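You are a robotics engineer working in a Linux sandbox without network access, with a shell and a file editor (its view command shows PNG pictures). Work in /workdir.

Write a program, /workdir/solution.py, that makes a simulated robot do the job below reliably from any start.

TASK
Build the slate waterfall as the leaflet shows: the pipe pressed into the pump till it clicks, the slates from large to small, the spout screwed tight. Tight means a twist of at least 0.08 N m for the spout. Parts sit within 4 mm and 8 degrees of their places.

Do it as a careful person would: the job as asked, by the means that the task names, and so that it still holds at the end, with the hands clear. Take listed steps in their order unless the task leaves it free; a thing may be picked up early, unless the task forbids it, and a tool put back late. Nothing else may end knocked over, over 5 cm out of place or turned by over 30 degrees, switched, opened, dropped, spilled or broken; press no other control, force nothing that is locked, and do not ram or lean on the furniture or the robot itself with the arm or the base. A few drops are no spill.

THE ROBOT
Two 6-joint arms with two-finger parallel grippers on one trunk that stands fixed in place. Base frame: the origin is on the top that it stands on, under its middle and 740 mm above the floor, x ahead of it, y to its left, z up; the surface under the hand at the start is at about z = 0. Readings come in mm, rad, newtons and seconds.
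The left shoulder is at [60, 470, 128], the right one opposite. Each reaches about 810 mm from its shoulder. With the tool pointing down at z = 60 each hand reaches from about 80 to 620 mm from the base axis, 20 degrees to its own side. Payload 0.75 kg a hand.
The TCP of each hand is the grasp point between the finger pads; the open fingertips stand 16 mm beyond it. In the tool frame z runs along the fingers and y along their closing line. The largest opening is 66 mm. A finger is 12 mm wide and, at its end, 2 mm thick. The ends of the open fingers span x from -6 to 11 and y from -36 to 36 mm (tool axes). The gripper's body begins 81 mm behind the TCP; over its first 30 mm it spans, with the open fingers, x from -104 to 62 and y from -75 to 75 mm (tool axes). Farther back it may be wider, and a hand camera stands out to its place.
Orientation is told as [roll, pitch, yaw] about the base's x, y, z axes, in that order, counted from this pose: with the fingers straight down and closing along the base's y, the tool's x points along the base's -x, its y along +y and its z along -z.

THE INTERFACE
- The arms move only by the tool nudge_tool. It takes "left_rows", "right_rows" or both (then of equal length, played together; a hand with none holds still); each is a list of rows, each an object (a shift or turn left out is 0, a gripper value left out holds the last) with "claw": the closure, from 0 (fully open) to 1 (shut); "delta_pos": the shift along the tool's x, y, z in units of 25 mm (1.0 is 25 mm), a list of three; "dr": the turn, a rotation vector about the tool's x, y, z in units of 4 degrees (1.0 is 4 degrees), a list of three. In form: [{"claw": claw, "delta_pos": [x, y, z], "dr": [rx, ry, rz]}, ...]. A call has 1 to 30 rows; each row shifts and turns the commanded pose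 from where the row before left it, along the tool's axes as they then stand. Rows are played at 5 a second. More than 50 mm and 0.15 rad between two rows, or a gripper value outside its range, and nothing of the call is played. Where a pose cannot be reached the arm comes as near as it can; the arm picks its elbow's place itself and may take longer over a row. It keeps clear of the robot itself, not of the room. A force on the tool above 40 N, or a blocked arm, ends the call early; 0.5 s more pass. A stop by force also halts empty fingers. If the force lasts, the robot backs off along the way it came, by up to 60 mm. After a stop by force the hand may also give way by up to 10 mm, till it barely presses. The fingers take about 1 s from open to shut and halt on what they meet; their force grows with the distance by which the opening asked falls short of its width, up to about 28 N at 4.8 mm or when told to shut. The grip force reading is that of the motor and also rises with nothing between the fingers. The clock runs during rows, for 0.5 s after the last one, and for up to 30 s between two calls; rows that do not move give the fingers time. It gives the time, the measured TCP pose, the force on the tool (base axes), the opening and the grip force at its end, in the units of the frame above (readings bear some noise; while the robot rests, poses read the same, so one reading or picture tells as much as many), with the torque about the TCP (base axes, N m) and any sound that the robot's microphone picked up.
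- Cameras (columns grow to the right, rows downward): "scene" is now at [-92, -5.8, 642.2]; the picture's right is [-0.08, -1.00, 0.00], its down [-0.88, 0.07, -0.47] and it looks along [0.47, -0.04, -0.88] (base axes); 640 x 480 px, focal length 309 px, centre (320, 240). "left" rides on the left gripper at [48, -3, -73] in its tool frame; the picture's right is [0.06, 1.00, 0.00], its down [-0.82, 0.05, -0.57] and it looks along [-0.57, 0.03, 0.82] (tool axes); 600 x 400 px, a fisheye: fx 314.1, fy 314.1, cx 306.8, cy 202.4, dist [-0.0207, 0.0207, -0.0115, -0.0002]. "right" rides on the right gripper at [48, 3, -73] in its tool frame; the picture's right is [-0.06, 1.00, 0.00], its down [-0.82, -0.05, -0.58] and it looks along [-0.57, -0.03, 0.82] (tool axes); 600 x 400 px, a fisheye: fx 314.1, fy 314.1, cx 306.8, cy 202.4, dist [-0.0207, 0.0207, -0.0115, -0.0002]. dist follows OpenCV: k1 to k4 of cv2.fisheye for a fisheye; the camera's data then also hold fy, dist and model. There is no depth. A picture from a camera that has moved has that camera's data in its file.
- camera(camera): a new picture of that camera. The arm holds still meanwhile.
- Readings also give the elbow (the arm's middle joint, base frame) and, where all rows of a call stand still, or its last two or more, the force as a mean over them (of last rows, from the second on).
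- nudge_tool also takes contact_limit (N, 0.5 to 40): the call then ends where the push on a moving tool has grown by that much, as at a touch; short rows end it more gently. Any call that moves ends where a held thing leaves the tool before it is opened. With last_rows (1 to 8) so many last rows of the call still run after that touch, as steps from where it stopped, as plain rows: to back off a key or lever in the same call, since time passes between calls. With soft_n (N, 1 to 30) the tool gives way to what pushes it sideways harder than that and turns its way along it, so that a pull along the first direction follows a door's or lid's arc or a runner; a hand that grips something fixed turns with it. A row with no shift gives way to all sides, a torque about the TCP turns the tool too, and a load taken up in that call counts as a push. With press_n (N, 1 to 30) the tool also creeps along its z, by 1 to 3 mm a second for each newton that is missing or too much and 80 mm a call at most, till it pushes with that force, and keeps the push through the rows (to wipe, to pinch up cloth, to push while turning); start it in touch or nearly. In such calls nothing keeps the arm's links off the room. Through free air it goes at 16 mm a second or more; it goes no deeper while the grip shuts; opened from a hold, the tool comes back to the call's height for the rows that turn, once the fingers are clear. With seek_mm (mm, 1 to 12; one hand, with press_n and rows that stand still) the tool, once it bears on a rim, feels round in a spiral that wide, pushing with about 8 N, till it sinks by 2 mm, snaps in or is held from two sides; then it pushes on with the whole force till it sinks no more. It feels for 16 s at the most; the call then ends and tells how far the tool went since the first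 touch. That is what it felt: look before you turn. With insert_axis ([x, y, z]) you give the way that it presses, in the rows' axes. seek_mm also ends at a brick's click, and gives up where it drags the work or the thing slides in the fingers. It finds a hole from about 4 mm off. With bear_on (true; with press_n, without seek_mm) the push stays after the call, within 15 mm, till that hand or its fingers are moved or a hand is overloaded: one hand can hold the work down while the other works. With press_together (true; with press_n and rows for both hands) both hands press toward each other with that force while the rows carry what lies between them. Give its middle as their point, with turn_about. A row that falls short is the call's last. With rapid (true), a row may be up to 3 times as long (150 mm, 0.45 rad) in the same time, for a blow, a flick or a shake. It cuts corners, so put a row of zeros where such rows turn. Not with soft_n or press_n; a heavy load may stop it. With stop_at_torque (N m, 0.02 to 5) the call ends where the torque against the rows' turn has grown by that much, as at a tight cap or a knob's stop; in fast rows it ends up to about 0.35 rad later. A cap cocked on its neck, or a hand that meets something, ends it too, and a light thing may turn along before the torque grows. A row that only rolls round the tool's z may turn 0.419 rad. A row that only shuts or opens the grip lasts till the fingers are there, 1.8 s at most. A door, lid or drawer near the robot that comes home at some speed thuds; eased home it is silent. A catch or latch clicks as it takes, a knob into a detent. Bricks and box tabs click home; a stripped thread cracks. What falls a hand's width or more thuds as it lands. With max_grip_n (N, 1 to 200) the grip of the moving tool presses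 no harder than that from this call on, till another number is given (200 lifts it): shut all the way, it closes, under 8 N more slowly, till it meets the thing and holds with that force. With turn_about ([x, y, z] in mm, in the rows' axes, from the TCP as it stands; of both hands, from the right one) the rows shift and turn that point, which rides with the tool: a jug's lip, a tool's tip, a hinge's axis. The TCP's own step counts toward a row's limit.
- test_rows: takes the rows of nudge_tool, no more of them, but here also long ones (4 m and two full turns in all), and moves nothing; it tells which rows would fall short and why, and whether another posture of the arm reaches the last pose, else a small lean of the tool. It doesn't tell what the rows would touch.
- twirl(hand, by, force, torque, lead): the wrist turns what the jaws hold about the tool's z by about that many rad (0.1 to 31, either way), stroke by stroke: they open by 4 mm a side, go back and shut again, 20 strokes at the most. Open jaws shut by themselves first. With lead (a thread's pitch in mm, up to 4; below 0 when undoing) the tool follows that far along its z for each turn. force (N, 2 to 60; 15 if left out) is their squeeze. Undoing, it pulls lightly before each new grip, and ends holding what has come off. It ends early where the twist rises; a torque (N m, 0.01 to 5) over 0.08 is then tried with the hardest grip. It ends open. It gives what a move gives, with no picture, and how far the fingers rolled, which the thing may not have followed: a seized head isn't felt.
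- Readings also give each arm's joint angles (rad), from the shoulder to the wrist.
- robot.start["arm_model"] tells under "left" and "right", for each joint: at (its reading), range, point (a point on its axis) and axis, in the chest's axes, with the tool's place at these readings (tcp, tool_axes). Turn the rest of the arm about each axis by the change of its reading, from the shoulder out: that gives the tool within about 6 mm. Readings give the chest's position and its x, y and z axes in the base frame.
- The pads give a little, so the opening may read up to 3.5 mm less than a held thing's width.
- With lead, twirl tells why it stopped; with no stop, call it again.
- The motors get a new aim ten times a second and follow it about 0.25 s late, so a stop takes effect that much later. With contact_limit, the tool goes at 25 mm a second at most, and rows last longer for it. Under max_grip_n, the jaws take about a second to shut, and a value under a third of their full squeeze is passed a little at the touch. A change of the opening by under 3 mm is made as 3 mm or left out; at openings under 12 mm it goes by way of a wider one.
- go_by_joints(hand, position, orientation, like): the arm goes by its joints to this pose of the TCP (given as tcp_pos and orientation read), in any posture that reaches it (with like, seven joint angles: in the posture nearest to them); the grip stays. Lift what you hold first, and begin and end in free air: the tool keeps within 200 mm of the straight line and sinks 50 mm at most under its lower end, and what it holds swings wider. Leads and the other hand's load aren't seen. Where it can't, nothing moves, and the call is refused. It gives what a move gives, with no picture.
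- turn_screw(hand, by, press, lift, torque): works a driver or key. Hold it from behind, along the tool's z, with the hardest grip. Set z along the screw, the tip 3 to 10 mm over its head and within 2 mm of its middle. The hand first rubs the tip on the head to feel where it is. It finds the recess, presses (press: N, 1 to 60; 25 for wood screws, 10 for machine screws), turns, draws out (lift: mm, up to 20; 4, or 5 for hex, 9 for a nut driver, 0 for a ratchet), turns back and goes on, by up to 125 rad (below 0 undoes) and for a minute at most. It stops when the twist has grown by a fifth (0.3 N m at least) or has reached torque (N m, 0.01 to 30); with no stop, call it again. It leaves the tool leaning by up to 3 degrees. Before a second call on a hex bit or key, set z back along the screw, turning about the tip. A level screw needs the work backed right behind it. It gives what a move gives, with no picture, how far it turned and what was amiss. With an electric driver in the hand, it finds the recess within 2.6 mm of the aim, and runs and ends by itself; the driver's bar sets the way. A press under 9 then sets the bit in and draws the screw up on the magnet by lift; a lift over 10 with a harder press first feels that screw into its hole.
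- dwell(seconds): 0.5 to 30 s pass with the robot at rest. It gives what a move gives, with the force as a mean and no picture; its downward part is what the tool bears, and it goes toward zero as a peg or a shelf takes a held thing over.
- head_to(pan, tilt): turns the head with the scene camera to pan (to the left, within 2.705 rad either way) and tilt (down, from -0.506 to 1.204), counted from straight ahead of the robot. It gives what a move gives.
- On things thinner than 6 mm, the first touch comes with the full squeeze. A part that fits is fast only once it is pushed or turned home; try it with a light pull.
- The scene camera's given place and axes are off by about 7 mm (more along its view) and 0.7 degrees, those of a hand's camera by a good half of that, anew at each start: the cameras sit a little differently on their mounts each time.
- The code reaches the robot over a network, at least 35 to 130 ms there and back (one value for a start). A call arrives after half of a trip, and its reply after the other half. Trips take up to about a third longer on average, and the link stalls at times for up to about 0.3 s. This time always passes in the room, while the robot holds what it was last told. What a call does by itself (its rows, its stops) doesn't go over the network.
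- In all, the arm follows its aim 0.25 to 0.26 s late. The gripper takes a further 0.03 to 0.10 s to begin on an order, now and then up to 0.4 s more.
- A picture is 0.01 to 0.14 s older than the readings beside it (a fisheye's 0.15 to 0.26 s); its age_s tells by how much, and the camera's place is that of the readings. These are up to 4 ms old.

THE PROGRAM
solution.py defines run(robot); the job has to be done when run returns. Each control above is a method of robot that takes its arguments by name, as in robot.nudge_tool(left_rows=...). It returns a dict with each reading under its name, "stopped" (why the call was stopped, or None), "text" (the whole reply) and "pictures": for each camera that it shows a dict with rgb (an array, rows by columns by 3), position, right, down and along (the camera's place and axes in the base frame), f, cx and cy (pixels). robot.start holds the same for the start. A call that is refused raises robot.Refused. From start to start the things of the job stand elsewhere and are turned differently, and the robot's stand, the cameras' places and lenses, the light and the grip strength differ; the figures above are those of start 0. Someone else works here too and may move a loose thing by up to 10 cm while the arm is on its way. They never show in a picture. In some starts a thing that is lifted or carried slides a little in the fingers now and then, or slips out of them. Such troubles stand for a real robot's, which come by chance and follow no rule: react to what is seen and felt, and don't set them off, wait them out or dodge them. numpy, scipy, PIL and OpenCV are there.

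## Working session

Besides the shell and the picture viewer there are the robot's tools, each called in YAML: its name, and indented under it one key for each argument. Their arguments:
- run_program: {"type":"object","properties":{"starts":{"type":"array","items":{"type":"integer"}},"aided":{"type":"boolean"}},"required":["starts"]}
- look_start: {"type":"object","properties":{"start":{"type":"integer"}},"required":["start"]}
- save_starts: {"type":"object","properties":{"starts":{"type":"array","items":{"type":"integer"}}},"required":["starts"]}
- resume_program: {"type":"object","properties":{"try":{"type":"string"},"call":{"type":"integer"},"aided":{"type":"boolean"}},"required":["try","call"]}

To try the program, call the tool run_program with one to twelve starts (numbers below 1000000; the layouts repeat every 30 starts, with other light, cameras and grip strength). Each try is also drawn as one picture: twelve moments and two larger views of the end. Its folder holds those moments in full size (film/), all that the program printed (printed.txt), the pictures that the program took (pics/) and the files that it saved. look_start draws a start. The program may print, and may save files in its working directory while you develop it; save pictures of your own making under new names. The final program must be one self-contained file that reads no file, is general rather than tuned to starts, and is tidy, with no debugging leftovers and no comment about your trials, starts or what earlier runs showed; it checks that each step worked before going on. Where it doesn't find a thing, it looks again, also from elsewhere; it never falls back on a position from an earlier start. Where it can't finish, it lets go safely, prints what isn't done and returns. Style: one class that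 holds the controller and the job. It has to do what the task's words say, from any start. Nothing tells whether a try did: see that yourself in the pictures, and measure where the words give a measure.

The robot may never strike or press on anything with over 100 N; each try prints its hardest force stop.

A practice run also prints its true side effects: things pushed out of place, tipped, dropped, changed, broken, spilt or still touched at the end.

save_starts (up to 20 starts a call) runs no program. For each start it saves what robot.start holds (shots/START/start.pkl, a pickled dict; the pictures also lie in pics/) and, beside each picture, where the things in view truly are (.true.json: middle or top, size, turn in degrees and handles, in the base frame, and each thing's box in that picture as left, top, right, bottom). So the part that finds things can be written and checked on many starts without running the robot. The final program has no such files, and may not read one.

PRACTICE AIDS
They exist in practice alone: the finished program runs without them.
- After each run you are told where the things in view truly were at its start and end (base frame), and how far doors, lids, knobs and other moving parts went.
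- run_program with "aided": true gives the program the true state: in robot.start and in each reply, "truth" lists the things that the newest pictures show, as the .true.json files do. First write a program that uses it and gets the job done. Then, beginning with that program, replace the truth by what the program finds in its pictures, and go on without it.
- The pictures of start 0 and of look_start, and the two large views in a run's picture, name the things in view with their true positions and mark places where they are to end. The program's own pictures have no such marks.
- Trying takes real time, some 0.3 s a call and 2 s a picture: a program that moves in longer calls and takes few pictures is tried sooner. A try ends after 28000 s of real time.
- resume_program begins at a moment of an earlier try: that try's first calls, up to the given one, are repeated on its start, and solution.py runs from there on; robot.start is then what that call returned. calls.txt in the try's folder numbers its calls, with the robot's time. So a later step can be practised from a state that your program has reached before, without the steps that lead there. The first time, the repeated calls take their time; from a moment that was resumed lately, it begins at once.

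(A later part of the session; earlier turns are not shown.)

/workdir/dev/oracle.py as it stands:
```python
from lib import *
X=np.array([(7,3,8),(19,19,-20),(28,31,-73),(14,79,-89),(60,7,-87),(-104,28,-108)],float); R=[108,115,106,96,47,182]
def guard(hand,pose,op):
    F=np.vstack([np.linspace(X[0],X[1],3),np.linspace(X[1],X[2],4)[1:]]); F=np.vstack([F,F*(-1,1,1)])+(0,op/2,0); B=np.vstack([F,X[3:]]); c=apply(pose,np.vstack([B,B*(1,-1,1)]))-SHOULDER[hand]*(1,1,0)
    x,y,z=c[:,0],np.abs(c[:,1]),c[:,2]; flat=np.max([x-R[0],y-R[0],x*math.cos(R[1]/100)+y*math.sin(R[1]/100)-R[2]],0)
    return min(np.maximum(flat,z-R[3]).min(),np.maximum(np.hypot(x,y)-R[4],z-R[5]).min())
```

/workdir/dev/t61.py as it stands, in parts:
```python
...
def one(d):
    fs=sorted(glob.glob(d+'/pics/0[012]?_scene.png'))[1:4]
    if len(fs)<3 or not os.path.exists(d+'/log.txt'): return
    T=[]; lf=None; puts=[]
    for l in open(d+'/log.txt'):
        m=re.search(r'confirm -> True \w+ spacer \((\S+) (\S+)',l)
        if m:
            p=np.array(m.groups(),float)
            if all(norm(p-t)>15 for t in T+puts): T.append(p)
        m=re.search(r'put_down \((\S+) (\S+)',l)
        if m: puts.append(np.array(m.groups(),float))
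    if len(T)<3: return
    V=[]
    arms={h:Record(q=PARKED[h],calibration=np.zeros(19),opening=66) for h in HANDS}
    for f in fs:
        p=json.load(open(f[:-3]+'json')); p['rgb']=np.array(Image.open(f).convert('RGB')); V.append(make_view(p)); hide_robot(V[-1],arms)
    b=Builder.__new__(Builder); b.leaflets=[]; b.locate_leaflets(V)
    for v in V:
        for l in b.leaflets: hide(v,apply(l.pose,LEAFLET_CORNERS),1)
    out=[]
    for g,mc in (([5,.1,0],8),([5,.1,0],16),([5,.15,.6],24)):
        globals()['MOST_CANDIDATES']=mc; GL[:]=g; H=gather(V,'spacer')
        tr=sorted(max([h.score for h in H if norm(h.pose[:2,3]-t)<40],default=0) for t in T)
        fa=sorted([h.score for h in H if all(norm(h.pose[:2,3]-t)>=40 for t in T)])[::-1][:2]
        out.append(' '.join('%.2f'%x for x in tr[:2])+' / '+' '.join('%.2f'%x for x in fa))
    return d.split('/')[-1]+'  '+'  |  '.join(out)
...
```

```bash
cd /workdir; cat src/b_edges.py; cat src/f_space.py
```

```text
# ---------------------------------------------------------------- fitting the edges of a part to pictures
# A shape has a table of edge samples: point, tangent, the normals of the two faces that meet there,
# and how rough the edge is. Round parts also list the pieces of their profile (radius and height
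# at both ends), whose flanks depend on the viewpoint. Both are given for the part as it stands upright;
# `lay` is the pose of that upright frame in the shape's own.

def circle(diameter, centre=(0, 0), count=48):
    angles = np.arange(count) * 2 * math.pi / count
    return centre + diameter / 2 * np.c_[np.cos(angles), np.sin(angles)]


def rectangle(length, width):
    return np.array([(1, -1), (1, 1), (-1, 1), (-1, -1)]) * (length / 2, width / 2)


def oval(length, width):
    unit = circle(2, count=64)
    return np.sign(unit) * np.abs(unit) ** (2 / 3) * (length / 2, width / 2)


def loop(outline, z, face=1, rough=0.0):
    """Samples along an outline that runs anticlockwise round solid matter, or clockwise round a hole.
    It bounds a top (`face` 1) or an underside (-1)."""
    ring = np.vstack([outline, outline[:1]])
    along = np.r_[0, np.cumsum(norm(np.diff(ring, axis=0)))]
    count = int(4 * math.sqrt(along[-1]))
    at = (np.arange(count) + 0.5) / count * along[-1]

    def point(s):
        return np.c_[np.interp(s, along, ring[:, 0]), np.interp(s, along, ring[:, 1]), np.full(count, z)]

    tangents = point(at + 0.3) - point(at - 0.3)
    tangents /= norm(tangents)[:, None]
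    return np.c_[point(at), tangents, np.cross(tangents, UP), np.tile(np.r_[face * UP, rough], (count, 1))]


def hole(outline, z):
    return loop(outline[::-1], z)


def box_edges(length, width, height):
    outline = rectangle(length, width)
    corners = [[x, y, z, 0, 0, 1, np.sign(x), 0, 0, 0, np.sign(y), 0, 0]
               for x, y in outline for z in np.linspace(0, height, 10)[2:-1]]
    return np.vstack([loop(outline, height), loop(outline, 0, -1, rough=1.0)[::2], corners])


def flanks(profile, eye, rough):
    """Samples along the outline of a round part as it is seen from `eye` (in its own frame)."""
    rows = []
    heading, distance = math.atan2(eye[1], eye[0]), norm(eye[:2]) + 1e-6
    for r0, z0, r1, z1 in profile:
        slope = (r1 - r0) / (z1 - z0)
        cosine = (r0 + slope * (eye[2] - z0)) / distance
        for side in (-1, 1) if abs(cosine) < 0.7 and distance * (z1 - z0) > 3 * abs(eye[2] - z0) else ():
            angle = heading + side * math.acos(cosine)
            outward = np.array([math.cos(angle), math.sin(angle), 0])
            tangent = (outward * slope + UP) / math.hypot(slope, 1)
            for z in np.linspace(z0, z1, int(2 * math.sqrt(z1 - z0)) + 2)[1:-1]:
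                rows.append(np.r_[outward * (r0 + slope * (z - z0)) + z * UP, tangent, outward, 0, 0, 0, rough])
    return np.array(rows).reshape(-1, 13)


def visible_edges(view, shape, pose):
    """The samples that face the camera, with their pixels and outward normals in the picture."""
    pose = pose @ shape.lay
    eye = apply(inverse(pose), view.pose[:3, 3])
    details = shape.details if norm(eye) < 330 else ()
    table = np.vstack([shape.edges, flanks(shape.profile, eye, shape.rough), *details])
    sight = eye - table[:, :3]
    sight /= norm(sight)[:, None]
    toward = np.c_[(sight * table[:, 6:9]).sum(1), (sight * table[:, 9:12]).sum(1)]
    crease = (toward.min(1) > 0.05) & (table[:, 11] != 0)
    outer = (table[:, :2] * table[:, 6:8]).sum(1) > 0
    outline = (np.where(outer, toward.max(1), toward[:, 1]) > 0.05) & (toward.min(1) < 0)
    shown = crease | outline | ~table[:, 9:12].any(1)
    table, crease, outer = table[shown], crease[shown], outer[shown]
    uv, ahead, outward = pixels(view, apply(pose, table[:, :3] + 0.2 * np.stack([0 * table[:, :3], table[:, 3:6],
                                                                               table[:, 6:9]])))
    normals = (ahead - uv)[:, ::-1] * (1, -1) / (norm(ahead - uv)[:, None] + 1e-9)
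    normals *= np.where(((outward - uv) * normals).sum(1) < 0, -1, 1)[:, None]
    return Record(points=apply(shape.lay, table[:, :3]), uv=uv, normals=normals, crease=crease, outer=outer,
                  slack=np.hypot(1, table[:, 12] * view.lens.fx / norm(eye - table[:, :3])))


def edge_field(view, sigma):
    """Direction (as a doubled angle) and distinctness (0 to 1) of the colour edges at one scale."""
    if sigma not in view.fields:
        image = blur(view.tones * np.float32([1, 0.8, 0.8]), sigma)
        du, dv = (cv2.Sobel(image, cv2.CV_32F, *order) / 8 for order in ((1, 0), (0, 1)))
        uu, vv, uv = (du * du).sum(2), (dv * dv).sum(2), (du * dv).sum(2)
        view.fields[sigma] = np.dstack([uu - vv, 2 * uv]) / (uu + vv + (0.06 / (sigma + 0.7)) ** 2)[..., None]
    return view.fields[sigma] * view.free[..., None]


def search(view, shape, pose, reach, turns=(0.0,), alike=None, motion="slide"):
    """The pose, moved by up to `reach` mm and turned by one of `turns`, whose edges match best. The `motion` is
    a slide in its own plane, a lean, or a swing about the camera, as when the camera's aim is in doubt.
    The colour counts too if `alike` tells for each pixel how well it has the shape's."""
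    middle, pivot = apply(pose, shape.middle * UP), upright(0, 0, shape.middle)
    eye = make_pose(view.pose[:3, 3], facing(middle - view.pose[:3, 3]))
    distance = norm(middle - eye[:3, 3])

    def moved(x, y, angle):
        if motion == "swing":
            return eye @ make_pose(rotation=from_rotvec([x / distance, y / distance, angle])) @ inverse(eye) @ pose
        if motion == "lean":
            return pose @ pivot @ make_pose(rotation=from_rotvec(np.array([x, y, 0]) / shape.size[2])) @ inverse(pivot)
        return pose @ upright(x, y, 0, angle)

    def on_grid(points, angle):
        here, *slid = (pixels(view, apply(moved(*axis, angle), points)) for axis in ((0, 0), (1, 0), (0, 1)))
        return here + np.tensordot(grid, slid - here, 1)

    pixel = distance / view.lens.fx
    for stride, sigma, span in ((2 * pixel, 1.3, reach), (0.7 * pixel, 0.4, 3 * pixel)):
        steps = np.arange(-math.ceil(span / stride), math.ceil(span / stride) + 1) * stride
        grid = np.stack(np.meshgrid(steps, steps), -1).reshape(-1, 2)
        grid = grid[norm(grid) <= span + stride / 2]
        field, best = edge_field(view, sigma), (-2.0, pose)
        for angle in turns:
            edges = visible_edges(view, shape, moved(0, 0, angle))
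            doubled = np.c_[edges.normals[:, 0] ** 2 - edges.normals[:, 1] ** 2, 2 * edges.normals.prod(1)]
            scores = (sample(field, on_grid(edges.points, angle)) * doubled).sum((1, 2)) / (len(doubled) + 1)
            if alike is not None:
                scores += 0.3 * sample(alike, on_grid(shape.patch, angle)).mean(1)
            if scores.max() > best[0]:
                best = (scores.max(), moved(*grid[scores.argmax()], angle))
        pose = best[1]
        turns = np.array([-0.5, -0.25, 0, 0.25, 0.5]) * (turns[1] - turns[0]) if len(turns) > 1 else (0.0,)
    return pose


def foliage(view):
    return (view.tones[..., 1] < -0.08) & (view.tones[..., 2] < -0.3)


def match_edges(view, shape, pose, reach, screens):
    """Looks up to `reach` pixels across each sample for an edge. Brightness has to drop across a crease,
    and the shape's tint, if it has one, across its outline. `screens` are boxes that may hide samples."""
    edges = visible_edges(view, shape, pose)
    widest = reach + edges.slack.max(initial=1) - 1
    offsets = np.arange(-math.ceil(widest) - 1.5, widest + 2, 0.5)
    lines = edges.uv[:, None] + offsets[:, None] * edges.normals[:, None]
    free = view.free * ~foliage(view) if shape.leafy else view.free
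    seen = sample(free, lines[:, np.abs(offsets) <= 2.5]).min(1) > 0.99
    seen &= ~screened(view.pose[:3, 3], apply(pose, edges.points), screens)
    along = edges.normals[:, None, ::-1] * (1, -1)
    colours = sum(sample(view.rgb, lines + side * along) for side in (-1, 0, 1)) / 3
    drop = (colours[:, :-2] - colours[:, 2:]) / (colours.mean((1, 2))[:, None, None] + 25)
    strength = np.where(edges.crease[:, None] & shape.matt, drop.mean(2), norm(drop) / 1.7)
    if shape.tint is not None:
        strength = np.where((edges.outer & ~edges.crease)[:, None], drop @ shape.tint, strength)
    strength = strength * (sample(free, lines[:, 1:-1]) > 0.99)
    before, middle, after, offsets = strength[:, :-2], strength[:, 1:-1], strength[:, 2:], offsets[2:-2]
    share = offsets / (reach + edges.slack[:, None] - 1)
    peaks = np.where((middle > before) & (middle >= after) & (np.abs(share) <= 1), np.maximum(middle, 0), 0)
    best = np.arange(len(peaks)), (np.sqrt(peaks) * np.exp(-0.7 * share ** 2)).argmax(1)
    offset = offsets[best[1]] + np.clip(0.25 * (after - before)[best] / ((2 * middle - before - after)[best] + 1e-9),
                                        -0.5, 0.5)
    return Record(view=view, points=edges.points[seen], uv=(edges.uv + offset[:, None] * edges.normals)[seen],
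                  normals=(edges.normals / edges.slack[:, None])[seen],
                  weight=np.clip((peaks[best] - 0.015) / 0.06, 0, 1)[seen], total=max(len(seen), 1))


def fit(views, shape, pose, spread, reaches=(3, 2, 2), screens=()):
    """Moves a pose till the shape's edges lie on those in the views. `spread` tells how far it is expected
    to shift along, and to turn about, the shape's axes at its middle; zero fixes that freedom.
    The result's support is the share of the unhidden samples that found their edge."""
    centre = upright(0, 0, shape.middle)
    free = np.flatnonzero(spread)
    spread = np.asarray(spread, float)[free]

    def moved(change):
        full = np.zeros(6)
        full[free] = change * spread
        return pose @ centre @ make_pose(full[:3], from_rotvec(full[3:])) @ inverse(centre)

    def misfit(change):
        there = moved(change)
        return np.concatenate([((pixels(m.view, apply(there, m.points)) - m.uv) * m.normals).sum(1) for m in matches])

    change = np.zeros(len(free))
    for reach in reaches:
        matches = [match_edges(view, shape, moved(change), reach, screens) for view in views]
        strength = np.concatenate([m.weight for m in matches])
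        errors = misfit(change)
        slopes = np.stack([(misfit(change + 1e-3 * axis) - errors) * 1e3 for axis in np.eye(len(free))], 1)
        step = np.zeros(len(free))
        for width in np.linspace(reach, max(0.3 * reach, 0.8), 4):
            weights = strength / (1 + ((errors + slopes @ step) / width) ** 2) ** 2 / max(1.0, width) ** 2
            normal = slopes.T @ (slopes * weights[:, None]) + np.eye(len(free))
            step = -np.linalg.solve(normal, slopes.T @ (weights * errors) + change)
        change = change + step
    agree = np.minimum(strength * 2, 1) * (np.abs(misfit(change)) < 1.0)
    for match, part in zip(matches, np.split(agree, np.cumsum([len(m.weight) for m in matches])[:-1])):
        match.agree = part
    return Record(pose=moved(change), support=agree.sum() / (len(agree) + 2), matches=matches,
                  seen=len(agree) / sum(m.total for m in matches))


def hide(view, corners, margin=3):
    """Marks the convex body with these corners as hiding what lies behind it."""
    corners = np.asarray(corners, float)
    share = np.linspace(0, 1, 7)[:, None, None, None]
    points = apply(inverse(view.pose), (corners[:, None] * share + corners * (1 - share)).reshape(-1, 3))
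    points = points[points[:, 2] > 0.15 * norm(points)]
    if len(points):
        outline = cv2.convexHull(np.int32(np.round(project(view.lens, points))))
        cv2.fillConvexPoly(view.free, outline, 0)
        cv2.polylines(view.free, [outline], True, 0, 2 * margin + 1)


def prism(outline, bottom, top):
    return np.vstack([np.c_[outline, np.full(len(outline), z)] for z in (bottom, top)])


# ---------------------------------------------------------------- free space
# The arms are rows of balls (x, y, z, radius); everything else is a box or a cylinder, rounded by some radius.

FINGER_BALLS = np.array([(-3.5, 1, 14, 2), (3.5, 1, 14, 2), (0, 2, 6, 6), (0, 4, -6, 8), (0, 7, -22, 12),
                         (0, 10, -42, 17), (0, 12, -62, 22)], float)
HAND_BALLS = np.array([*((x, y, -95, 17) for x in (-10, 12) for y in np.linspace(-60, 60, 6)),
                       *((x, y, -87, 9) for x in (-17, 19) for y in (-69, 69)),
                       (51, 0, -78, 16), (38, 0, -100, 14), (0, 0, -108, 28), (-30, 0, -107, 25), (-56, 0, -116, 26),
                       (-80, 0, -125, 28), (-48, 0, -145, 22), (0, 0, -145, 34), (0, 0, -195, 38)], float)
UNDERSIDE = np.vstack([level(circle(2, count=8), 0), level(circle(1.4, count=4), -0.7), -UP])


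def make_box(pose, size, rounding=0.0, cylinder=False):
    """A box, or the cylinder within it, that stands on the origin of `pose`."""
    return Record(frame=inverse(pose @ upright(0, 0, size[2] / 2)), half=np.array(size) / 2 - rounding,
                  rounding=rounding, cylinder=cylinder)


def make_post(x, y, diameter, top, bottom=0.0, rounding=0.0):
    return make_box(upright(x, y, bottom), (diameter, diameter, top - bottom), rounding, True)


def hand_balls(opening):
    finger = FINGER_BALLS + (0, opening / 2, 0, 0)
    return np.vstack([finger, finger * (1, -1, 1, 1), HAND_BALLS])


def arm_balls(hand, q, balls):
    """The balls of a whole arm (hand's `balls` first) for a stack of true joint vectors."""
    elbow, wrist, tcp, axes = chain(hand, np.atleast_2d(q))
    forearm = wrist[:, None] + (elbow - wrist)[:, None] * np.linspace(0.15, 1, 6)[:, None]
    centres = np.concatenate([tcp[:, None] + np.einsum("nij,kj->nki", axes, balls[:, :3]), forearm], 1)
    return centres, np.r_[balls[:, 3], [38] * 6]


def gaps(centres, radii, boxes):
    """For each ball, its distance from the nearest box."""
    least = np.full(centres.shape[:-1], 1e3)
    for box in boxes:
        local = np.abs(apply(box.frame, centres))
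        if box.cylinder:
            local[..., 0], local[..., 1] = norm(local[..., :2]), 0
        beyond = local - box.half
        least = np.minimum(least, norm(np.maximum(beyond, 0)) + np.minimum(beyond.max(-1), 0) - box.rounding)
    return least - radii


def screened(eye, points, boxes):
    """For each point, whether a box stands between it and the eye."""
    hidden = np.zeros(len(points), bool)
    for box in boxes:
        half = (box.half + 0.8 * box.rounding) * ((0.9, 0.9, 1) if box.cylinder else 1) - 0.5
        start, way = apply(box.frame, eye), (points - eye) @ box.frame[:3, :3].T + 1e-9
        near, far = np.sort([(-half - start) / way, (half - start) / way], axis=0)
        hidden |= np.maximum(near.max(1), 0) < np.minimum(far.min(1), 1)
    return hidden


def boxes_of(thing, in_stand=False):
    kind, pose, size = thing.kind, thing.pose, SHAPES[thing.kind].size
    if kind == "basin":
        return [make_box(pose @ upright(x, y), (length, width, 56)) for side in (-1, 1)
                for x, y, length, width in ((107.5 * side, 0, 5, 160), (0, 77.5 * side, 220, 5))]
    if kind == "deck":
        return [make_box(pose, (208, 148, 6)), make_box(pose, (28, 28, 21), cylinder=True)]
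    if kind == "leaflet":
        return [make_box(pose @ make_pose(rotation=turn(1, math.radians(30))) @ upright(75, 0), (150, 428, 310))]
    stand = [make_post(*pose[:2, 3], 62, 30)] if kind == "stand" or kind == "pipe" and in_stand else []
    rounding = 0.2 * min(size) * (kind in ("cup", "spout", *SLATES))
    return stand if kind == "stand" else [make_box(pose, size, rounding, SHAPES[kind].round), *stand]


def balls_of(kind, pose):
    """Points all over a part, as balls without a radius."""
    size = np.array(SHAPES[kind].size, float)
    steps = [np.linspace(0, side, int(side // 30) + 2) for side in size]
    points = np.stack(np.meshgrid(*steps), -1).reshape(-1, 3) - size * (0.5, 0.5, 0)
    return np.c_[apply(pose, points), np.zeros(len(points))]


FINGER_CORNERS = np.array([(-1, 0, 16), (8, 0, 16), (8, 2.5, 16), (-17, 3, -35), (29, 1, -52), (31, 28, -55),
                           (-22, 7, -81), (31, 40, -75)], float)
FEET = [make_box(upright(0, 0), (96, 96, 50), 20), *(make_post(*SHOULDER[hand][:2], 210, 10) for hand in HANDS)]
FIXTURES = [*FEET, make_post(0, 0, 70, 90), make_box(make_pose((0, 0, 65), turn(1, -0.23)), (46, 46, 560), 18),
            make_post(-110, 0, 140, 720, 540), *(make_post(*SHOULDER[hand][:2], 130, 150) for hand in HANDS)]
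# The robot refuses to come this near to its own trunk and shoulders, give or take some 12 mm.
GUARDS = [make_post(0, 0, 124, 120, -50),
          *(make_post(*SHOULDER[hand][:2], *size, -50) for hand in HANDS for size in ((230, 90), (110, 180)))]


def wall_behind(leaflet_pose):
    return make_box(leaflet_pose @ upright(285, 0), (200, 3000, 1500))


def hide_robot(view, arms):
    """Marks what the robot itself hides in a view."""
    hide(view, prism(circle(98, count=12), 0, 45), 1)
    cube = prism(rectangle(1.6, 1.6), -0.8, 0.8)
    for hand, arm in arms.items():
        hide(view, prism(circle(190, SHOULDER[hand][:2] - (12, 0), 8), 0, 15), 1)
        hide(view, prism(circle(120, SHOULDER[hand][:2], 8), 0, 100), 1)
        if hand != view.hand:
            q = arm.q + joint_errors(arm.q, arm.calibration)
            (centres,), radii = arm_balls(hand, q, hand_balls(arm.opening))
            hide(view, np.vstack([end + 30 * cube for end in (SHOULDER[hand], chain(hand, q)[0])]))
            for centre, radius in zip(centres, radii):
                hide(view, centre + (radius + 5) * cube)
```

View /workdir/view/a.png

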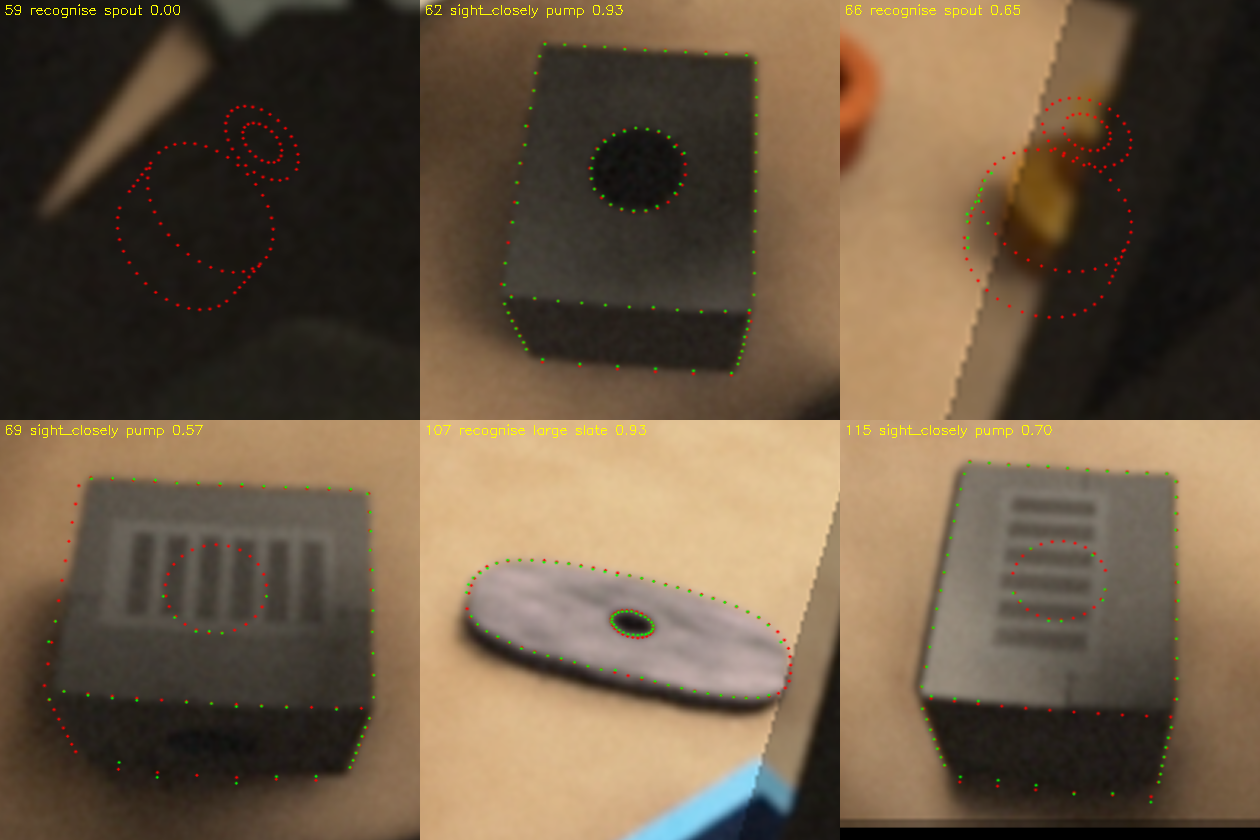

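```bash
cd /workdir; for f in runs/*/log.txt; do awk -v f=$f '/install ========/{k=$4" "$5} /TROUBLE.*(left the tool|slipped)/{print f, k, $0}' $f; done | cut -c1-170 | sed 's/runs\///; s/\/log.txt//'; ls runs/*/log.txt | wc -l
```

```text
028_start60 pipe   383 TROUBLE in check_hold the pipe has slipped out of the fingers
035_start60 pump   129 TROUBLE in pick the left arm was stopped: stopped in row 6 (left hand): the held thing left the tool; the commanded pose is now the me
039_start60 cup   557 TROUBLE in pick the right arm was stopped: stopped in row 5 (right hand): the held thing left the tool; the commanded pose is now the m
040_start64 spout  2177 TROUBLE in pick the right arm was stopped: stopped in row 9 (right hand): the held thing left the tool; the commanded pose is now the
040_start65 cup   534 TROUBLE in pick the right arm was stopped: stopped in row 9 (right hand): the held thing left the tool; the commanded pose is now the m
040_start65 cup   561 TROUBLE in pick the right arm was stopped: stopped in row 7 (right hand): the held thing left the tool; the commanded pose is now the m
047_start79  1924 TROUBLE in tighten the left arm was stopped: stopped in row 2 (left hand): the held thing left the tool; the commanded pose is now the meas
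055_start159 largest slate  738 TROUBLE in pick the right arm was stopped: stopped in row 6 (right hand): the held thing left the tool; the commanded pose is
055_start159 spacer  1497 TROUBLE in pick the right arm was stopped: stopped in row 9 (right hand): the held thing left the tool; the commanded pose is now t
055_start161 small slate 1680 TROUBLE in pick the right arm was stopped: stopped in row 6 (right hand): the held thing left the tool; the commanded pose is n
056_start196 small slate 1215 TROUBLE in pick the right arm was stopped: stopped in row 8 (right hand): the held thing left the tool; the commanded pose is n
056_start196 small slate 1246 TROUBLE in pick the right arm was stopped: stopped in row 6 (right hand): the held thing left the tool; the commanded pose is n
056_start198 cup   648 TROUBLE in pick the right arm was stopped: stopped in row 8 (right hand): the held thing left the tool; the commanded pose is now the 
056_start199 large slate  873 TROUBLE in pick the right arm was stopped: stopped in row 9 (right hand): the held thing left the tool; the commanded pose is n
056_start201 spacer  1157 TROUBLE in pick the right arm was stopped: stopped in row 6 (right hand): the held thing left the tool; the commanded pose is now t
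057_start199   469 TROUBLE in pick the right arm was stopped: stopped in row 9 (right hand): the held thing left the tool; the commanded pose is now the meas
060_start199 largest slate 1076 TROUBLE in pick the left arm was stopped: stopped in row 6 (left hand): the held thing left the tool; the commanded pose is n
060_start199 large slate 1276 TROUBLE in pick the right arm was stopped: stopped in row 6 (right hand): the held thing left the tool; the commanded pose is n
066_start211 spacer  2068 TROUBLE in pick the left arm was stopped: stopped in row 9 (left hand): the held thing left the tool; the commanded pose is now the
070_start220 middle slate 1005 TROUBLE in pick the right arm was stopped: stopped in row 5 (right hand): the held thing left the tool; the commanded pose is 
070_start242 spout  1402 TROUBLE in pick the right arm was stopped: stopped in row 6 (right hand): the held thing left the tool; the commanded pose is now th
072_start305 pump   147 TROUBLE in pick the left arm was stopped: stopped in row 9 (left hand): the held thing left the tool; the commanded pose is now the m
072_start310 deck   392 TROUBLE in pick the left arm was stopped: stopped in row 6 (left hand): the held thing left the tool; the commanded pose is now the m
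072_start312 spout  1628 TROUBLE in pick the right arm was stopped: stopped in row 8 (right hand): the held thing left the tool; the commanded pose is now th
112
```

```bash
cd /workdir; grep -n "review\|measure\|turn_back\|FAULT" runs/072_start314/log.txt | cut -c1-200 | sed -n '12,24p;$p'; tail -22 runs/072_start314/log.txt | cut -c1-220; head -3 runs/072_start305/calls.txt; grep -n "left the tool" runs/072_start305/calls.txt | head; ls runs/072_start305/; cat mkexp
```

```text
89: 458 review -> None
93: 547 measure -> pipe seen True #289 sup 0.93 rel (0.1 -0.7 26.1 y150.7 t0.1)
94: 547 measure -> deck seen True #298 sup 0.96 rel (-0.7 -1.1 45.5 y-179.9 t0.2)
110: 605 measure -> pipe seen True #323 sup 0.94 rel (0.3 -0.5 26.0 y150.7 t0.0)
111: 605 measure -> deck seen True #332 sup 0.95 rel (-0.6 -0.5 45.2 y-180.0 t0.1)
112: 605 measure -> cup seen True #333 sup 0.78 rel (-78.1 -46.7 23.0 y30.0 t0.1)
114: 605 review -> None
131: 683 measure -> pipe seen True #356 sup 0.89 rel (0.1 -0.3 26.2 y150.7 t0.2)
132: 683 measure -> deck seen True #371 sup 0.95 rel (-0.7 -0.5 45.4 y-180.0 t0.1)
133: 683 measure -> cup seen False #372 sup 0.43 rel (77.3 45.6 23.0 y-45.0 t0.0)
135: 696 measure -> pipe seen True #393 sup 0.93 rel (0.4 -0.6 25.9 y150.7 t0.2)
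136: 696 measure -> deck seen True #397 sup 0.93 rel (-0.7 -0.4 45.4 y-179.9 t0.1)
137: 696 measure -> cup seen False #398 sup 0.44 rel (77.3 45.7 23.0 y-44.9 t0.0)
438:1897 review -> None
1837 review -> None
1849 measure -> deck seen True #916 sup 0.89 rel (0.2 -1.0 45.4 y-179.9 t0.2)
1849 measure -> smallest slate seen True #921 sup 0.80 rel (-0.3 1.0 162.8 y-111.5 t1.0)
1849 measure -> spout seen True #923 sup 0.87 rel (-0.2 -0.2 175.1 y-30.0 t0.1)
1849 inspect -> left basin (324.1 4.3 0.0 y92.3 t0.0) true waterfall basin [320.0, 2.0, 28.0] y-88
1862 measure -> deck seen True #933 sup 0.88 rel (0.2 -0.7 45.2 y179.9 t0.2)
1862 measure -> smallest slate seen True #938 sup 0.80 rel (-0.5 1.3 162.4 y-111.1 t1.1)
1862 measure -> spout seen True #941 sup 0.89 rel (-0.1 0.3 175.0 y-30.0 t0.1)
1862 inspect -> left basin (324.4 4.0 0.0 y92.5 t0.0) true waterfall basin [320.0, 2.0, 28.0] y-88
1862 review -> FAULT sits off its place
1862 turn_back (323.1 3.5 162.4 y-18.6 t1.1)
1862 plan_regrip -> left lean 24 w 40 cost 1.0 from (323.1 3.5 162.4 y-18.6 t1.1) to False
1870 closely smallest slate joint #945 0.74 alone #948 0.74  moved [-0.1  0.2  0.1] [ 0.   0.  -1.4]
1877 steps 211:-1.0,-0.4,-0.8|2 201:-0.5,-0.6,1.2|3 193:-1.0,0.4,-0.8|2 186:-1.3,-0.2,-4.6|2 180:0.9,0.6,-0.4|2 175:-1.0,-0.8,-0.5|2 171:0.4,0.5,1.1|2
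1883 steps 171:-0.7,1.1,0.7|0 171:-0.3,0.8,0.7|-1 171:-0.5,0.8,0.7|0 171:-0.5,1.0,0.7|-0
1887 turn_back -> 
1897 measure -> deck seen True #954 sup 0.91 rel (0.3 -0.9 45.5 y-180.0 t0.4)
1897 measure -> smallest slate seen True #955 sup 0.83 rel (0.3 0.6 162.5 y-89.1 t1.2)
1897 measure -> spout seen True #962 sup 0.87 rel (-0.1 -0.2 175.1 y-30.0 t0.3)
1897 inspect -> left basin (324.1 4.0 0.1 y92.4 t0.0) true waterfall basin [320.0, 2.0, 28.0] y-88
1897 review -> None
1897 recover 
1 5.6 s nudge_tool
2 12.0 s nudge_tool
3 13.3 s head_to
calls.txt
ck_00_53.pkl
film
film.png
fits.pkl
log.txt
pics
printed.txt
solution.py
steps.pkl
#!/bin/bash
# mkexp checkpoint.pkl exp.py
cd /workdir; cat src/[a-z]_*.py dev/hook.py > solution.py
python3 -c "import sys,zlib,base64; print('BLOB=%r' % base64.b64encode(zlib.compress(open('$1','rb').read())).decode())" >> solution.py
cat dev/$2 >> solution.py; python3 -c "import solution"; echo $1
```

```bash
cd /workdir; grep -n -A22 "install ======== spout" runs/072_start314/log.txt | cut -c1-200 | tail -12;  grep "stroke\|tighten\|plan_regrip" runs/072_start314/log.txt | tail -12| cut -c1-200; grep "smallest slate seen" runs/07[02]*/log.txt | cut -c1-130 | awk '{print $1,$2,$(NF-1)}' | sed 's/runs\///; s/\/log.txt//' | paste - - - -; cd dev; python3 ov.py 072_start314 333 372 398 938
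```

```text
349-1440 lower -> 208:0.4,-0.7,-2.9|2 202:-0.8,0.1,-1.4|2 197:0.2,-0.3,-0.6|2 193:0.1,-0.2,-0.4|1 190:-0.7,0.2,-0.1|1
350-1444 enter -> True after 4 steps: 189:-0.6,0.5,0.5|1 186:-0.3,-0.2,-3.7|-1 182:0.4,0.9,-0.1|0 180:0.8,0.4,1.1|1
351-1445 lower -> CONTACT 178:-0.0,0.2,2.0|3 175:1.0,0.7,5.1|4
352-1445 insert -> True rel (1.2 -0.6 7.1 y-0.0 t0.6)
353-1460 measure -> deck seen True #861 sup 0.93 rel (0.6 -0.8 45.2 y-179.9 t0.2)
354-1460 measure -> smallest slate seen True #863 sup 0.80 rel (1.4 -1.0 162.6 y-84.4 t1.2)
355-1460 measure -> spout seen True #871 sup 0.85 rel (1.9 -1.1 180.4 y-30.0 t0.4)
356-1460 inspect -> right basin (323.8 3.2 -0.0 y92.0 t0.0) true waterfall basin [320.0, 2.0, 28.0] y-88
357-1460 review -> None
358-1483 measure -> deck seen True #878 sup 0.92 rel (0.4 -1.2 45.5 y180.0 t0.3)
359-1483 measure -> smallest slate seen True #880 sup 0.87 rel (1.0 -1.2 162.9 y-84.9 t0.7)
360-1483 measure -> spout seen True #889 sup 0.90 rel (1.6 -1.0 180.4 y-30.0 t0.5)
1648 stroke -> -1 0 3 -4 0 1 -0 5
1667 stroke -> -1 3 3 3 -0 4 3 0
1686 stroke -> 5 3 -0 2 -1 4 2 -2
1706 stroke -> 2 3 3 2 4 2 -1 5
1724 stroke -> 1 1 1 -2 2 0 -2 1
1745 stroke -> 1 1 3 -0 -1 3 -1 1
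1764 stroke -> 3 1 6 0 1 2 3 2
1784 stroke -> 1 3 1 3 0 0 -1 -2
1804 stroke -> 0 2 0 2 4 4 8 15
1816 stroke -> 29
1824 tighten -> True
1862 plan_regrip -> left lean 24 w 40 cost 1.0 from (323.1 3.5 162.4 y-18.6 t1.1) to False
070_start216:2130 measure y-86.4	070_start216:2218 measure y-86.1	070_start216:2527 measure y-82.7	070_start216:2540 measure y-83.7
070_start216:2552 measure y-89.9	070_start217:1672 measure y-88.8	070_start217:1701 measure y-87.4	070_start217:1758 measure y-86.1
070_start217:2053 measure y-86.5	070_start217:2066 measure y-87.2	070_start219:1601 measure y91.5	070_start219:1630 measure y92.9
070_start219:1685 measure y87.3	070_start219:1708 measure y87.7	070_start219:2019 measure y89.6	070_start219:2032 measure y92.1
070_start220:1377 measure y-89.6	070_start220:1436 measure y-91.5	070_start220:1795 measure y-95.0	070_start220:1807 measure y-92.6
070_start240:1390 measure y92.3	070_start240:1449 measure y89.6	070_start240:1742 measure y89.4	070_start240:1755 measure y90.0
070_start242:1378 measure y-89.0	070_start242:1464 measure y-87.4	070_start242:1487 measure y-87.0	070_start242:1780 measure y-88.5
070_start242:1792 measure y-90.5	070_start260:1499 measure y-95.8	070_start260:1512 measure y-96.2	070_start260:1566 measure y-84.9
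070_start260:1579 measure y-89.6	070_start260:1645 measure y-86.9	070_start260:1964 measure y-82.5	070_start260:1976 measure y-91.3
070_start265:1553 measure y-89.4	070_start265:1581 measure y-94.2	070_start265:1637 measure y-83.2	070_start265:1659 measure y-86.4
070_start265:1964 measure y-93.9	070_start265:1976 measure y-89.2	072_start308:1422 measure y93.1	072_start308:1490 measure y90.2
072_start308:1782 measure y89.3	072_start308:1794 measure y94.1	072_start309:1575 measure y83.8	072_start309:1588 measure y89.2
072_start309:1617 measure y92.9	072_start309:1669 measure y92.8	072_start309:1691 measure y90.6	072_start309:1986 measure y87.1
072_start309:1999 measure y89.0	072_start310:1390 measure y-87.1	072_start310:1449 measure y-83.5	072_start310:1472 measure y-85.5
072_start310:1802 measure y-83.8	072_start310:1814 measure y-84.6	072_start310:1826 measure y-88.4	072_start311:1616 measure y-87.9
072_start311:1643 measure y-88.8	072_start311:1692 measure y-84.3	072_start311:1715 measure y-87.5	072_start311:2007 measure y-89.4
072_start311:2019 measure y-89.7	072_start312:1602 measure y-89.7	072_start312:1693 measure y-91.6	072_start312:2003 measure y-91.6
072_start312:2015 measure y-90.6	072_start313:1535 measure y86.3	072_start313:1600 measure y85.9	072_start313:1623 measure y86.7
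072_start313:1913 measure y89.1	072_start313:1925 measure y87.0	072_start314:1402 measure y-88.0	072_start314:1460 measure y-84.4
072_start314:1483 measure y-84.9	072_start314:1837 measure y-111.4	072_start314:1849 measure y-111.5	072_start314:1862 measure y-111.1
072_start314:1897 measure y-89.1			
```

View /workdir/view/a.png

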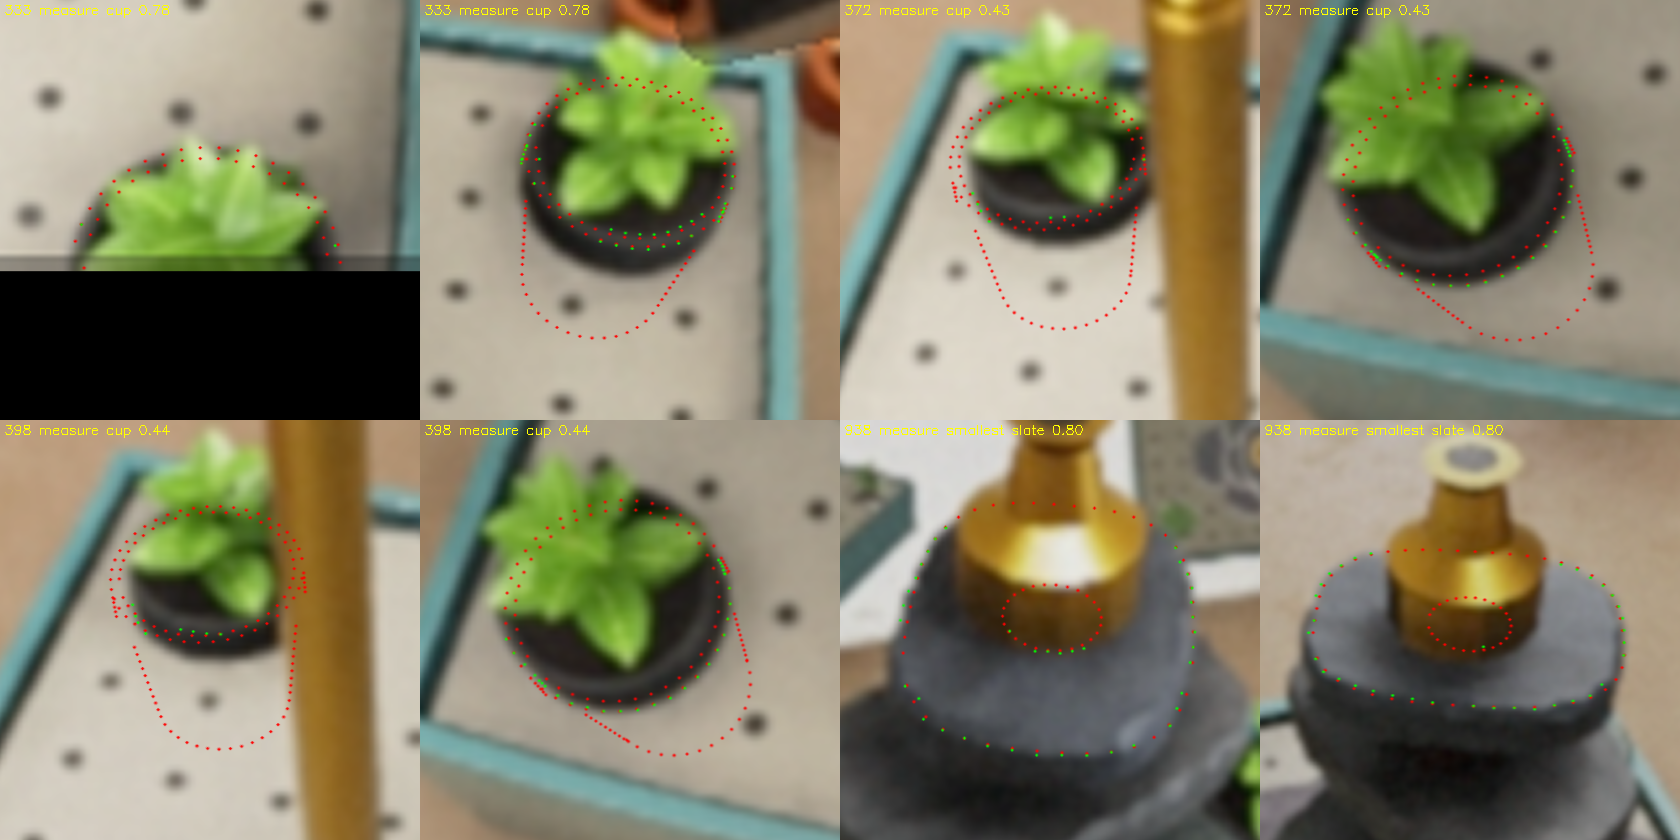

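```bash
cd /workdir; ls -t dev/exp*.py | head -4; cat $(ls -t dev/exp*.py | head -2); cat dev/ed.py; cat dev/plan.py; sed -n 50,75p runs/072_start305/calls.txt | paste - - - -; awk '$2>144 && $2<160' runs/072_start305/calls.txt | paste - - - -
```

```text
dev/exp17.py
dev/exp16.py
dev/exp15.py
dev/exp14.py
def _run(robot):
    s=restore(robot,BLOB); s.setbacks=[]
    s.persist(s.complete, STEPS[-1])
    slate=s.part(SLATES[-1]); true=STEPS[-2].place.copy()
    for off in (12,-17,7):
        STEPS[-2].place=true@upright(0,0,0,math.radians(off)); s.persist(s.align, slate)
        print(off,[(t['name'],t['yaw'],t['centre']) for t in LOG.truth if t['name'] in('smallest slate','spout')])
    STEPS[-2].place=true; s.persist(s.align, slate); s.persist(s.withdraw); print(s.remarks)
def _run(robot):
    s=restore(robot,BLOB); s.review()
    def tell(w):
        robot.camera(camera=s.plan.hand)
        T={t['name']:t for t in LOG.truth}
        print(w, *['%s/%s'%(T[k]['yaw'], T[k]['centre'][2]) for k in ('smallest slate','spout') if k in T], 'z%.1f'%apply(s.tool(s.plan.hand),PAD)[2], end='; ' if w=='sw' else '\n')
    sw,st=Builder.swing,Builder.stroke
    def swing(*a): sw(*a); tell('sw')
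    def stroke(*a): r=st(*a); tell('st'); return r
    Builder.swing,Builder.stroke=swing,stroke
    s.tighten(s.built[-1]); print(s.plan.hand, math.degrees(tilt_of(s.plan_stroke(s.plan.hand,s.basin.pose[:2,3])[1][0])))
def sub(path, old, new, count=1):
    s=open(path).read()
    assert s.count(old)>=1, (path, old)
    open(path,'w').write(s.replace(old,new,count))
def between(path, a, b, new):
    s=open(path).read(); i=s.index(a); j=s.index(b,i) if b else len(s)
    open(path,'w').write(s[:i]+new+s[j:])
A,B,C,D,E,F,G=['/workdir/src/'+n+'.py' for n in 'a_math b_edges c_parts d_find e_adjust f_space g_job'.split()]
H='/workdir/dev/hook.py'
from lib import *
import json,time
from oracle import guard
def layout(n):
    T={}
    for f in glob.glob('/workdir/shots/%d/pics/*.true.json'%n):
        for t in json.load(open(f))['things']: T[(t['name'],tuple(t['centre']))]=t
    return list(T.values())
LEAF=pickle.load(open('/workdir/dev/leaf.pkl','rb'))
def job(T,n_):
    s=Builder.__new__(Builder); s.random=np.random.default_rng(0)
    s.arms={h:Record(calibration=np.zeros(19),sightings=[],held=None,parked=True,q=PARKED[h],opening=66) for h in HANDS}
    s.leaflets,s.stands,s.hints,s.refuted,s.loose,s.built,s.setbacks=[],[],[],[],[],[],[]; s.sighted_by=None; s.wall=wall_behind(upright(490,0)); s.n=0
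    def acc(h,path,op): s.n+=1; return min(guard(h,forward(h,q),op) for q in path)>4
    s.accepted=acc
    s.overviews=[]
    for t in T:
        k=kind(t['name'])
        if k=='basin': s.basin=Record(kind=k,pose=tpose(t),step=None); s.built=[s.basin]
        elif k in KIT: s.loose.append(Record(kind=k,pose=tpose(t)))
        elif k=='leaflet': s.leaflets.append(Record(kind=k,pose=upright(t['centre'][0]-76,t['centre'][1])))
    s.leaflets=[Record(kind='leaflet',pose=upright(*xy)) for xy in LEAF[n_]]; s.wall=wall_behind(s.leaflets[0].pose)
    return s
import lib; lib.clutter=lambda v: np.zeros((9,9),np.float32)
def cramp(s,p,pose):
    q=s.joints_for(p.hand,pose@p.grip.pose); return guard(p.hand,forward(p.hand,q),p.grip.width+11)
def check(s,name):
    out=[]
    for st in STEPS:
        th=[t for t in s.loose if t.kind==st.kind]
        if th:
            t=th[0]; p=s.plan_direct(t,st); r=None
            if p is None or p.cost>=7: r=s.plan_relay(t,st)
            direct=p is not None and (r is None or p.cost<r.cost+2); b=p if direct else r
            if b is None: out.append("NONE %s(%.0f,%.0f)"%(st.kind,*t.pose[:2,3]))
            else:
                c=(cramp(s,b,b.start),cramp(s,b,b.end))
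                if b.cost>7 or min(c)<12: out.append("%s%s(%.0f,%.0f) w%d l%d c%.1f g%.0f/%.0f"%(st.kind,'' if direct else '*',*t.pose[:2,3],b.grip.width,b.grip.lean,b.cost,*c))
            s.loose=[x for x in s.loose if x is not t]
        else: out.append('?'+st.kind[:4])
        s.built.append(Record(kind=st.kind,pose=s.goal(st),step=st))
    print(name,"basin",s.basin.pose[:2,3],"%.0f"%math.degrees(yaw_of(s.basin.pose)),'tests',s.n,'; '.join(out),flush=True)
if __name__=='__main__':
    for n in map(int,sys.argv[1:]): check(job(layout(n),n),n)
50 113.9 s camera	51 119.0 s nudge_tool	52 120.1 s dwell	53 120.2 s camera
54 126.5 s nudge_tool	55 127.4 s go_by_joints	56 128.4 s dwell	57 128.5 s camera
58 131.0 s nudge_tool	59 132.9 s nudge_tool	60 133.7 s go_by_joints	61 134.8 s dwell
62 134.9 s camera	63 136.3 s nudge_tool	64 137.1 s nudge_tool	65 137.9 s nudge_tool
66 138.6 s nudge_tool	67 139.4 s nudge_tool	68 140.2 s nudge_tool	69 140.9 s nudge_tool
70 141.7 s nudge_tool	71 143.1 s nudge_tool	72 144.3 s dwell	73 147.0 s nudge_tool
74 148.2 s nudge_tool	75 149.0 s go_by_joints		
72 144.3 s dwell	73 147.0 s nudge_tool	74 148.2 s nudge_tool	75 149.0 s go_by_joints
76 151.2 s nudge_tool	77 152.7 s nudge_tool	78 153.8 s dwell	79 153.9 s camera
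80 156.2 s nudge_tool	81 157.3 s dwell	82 157.4 s camera	
```

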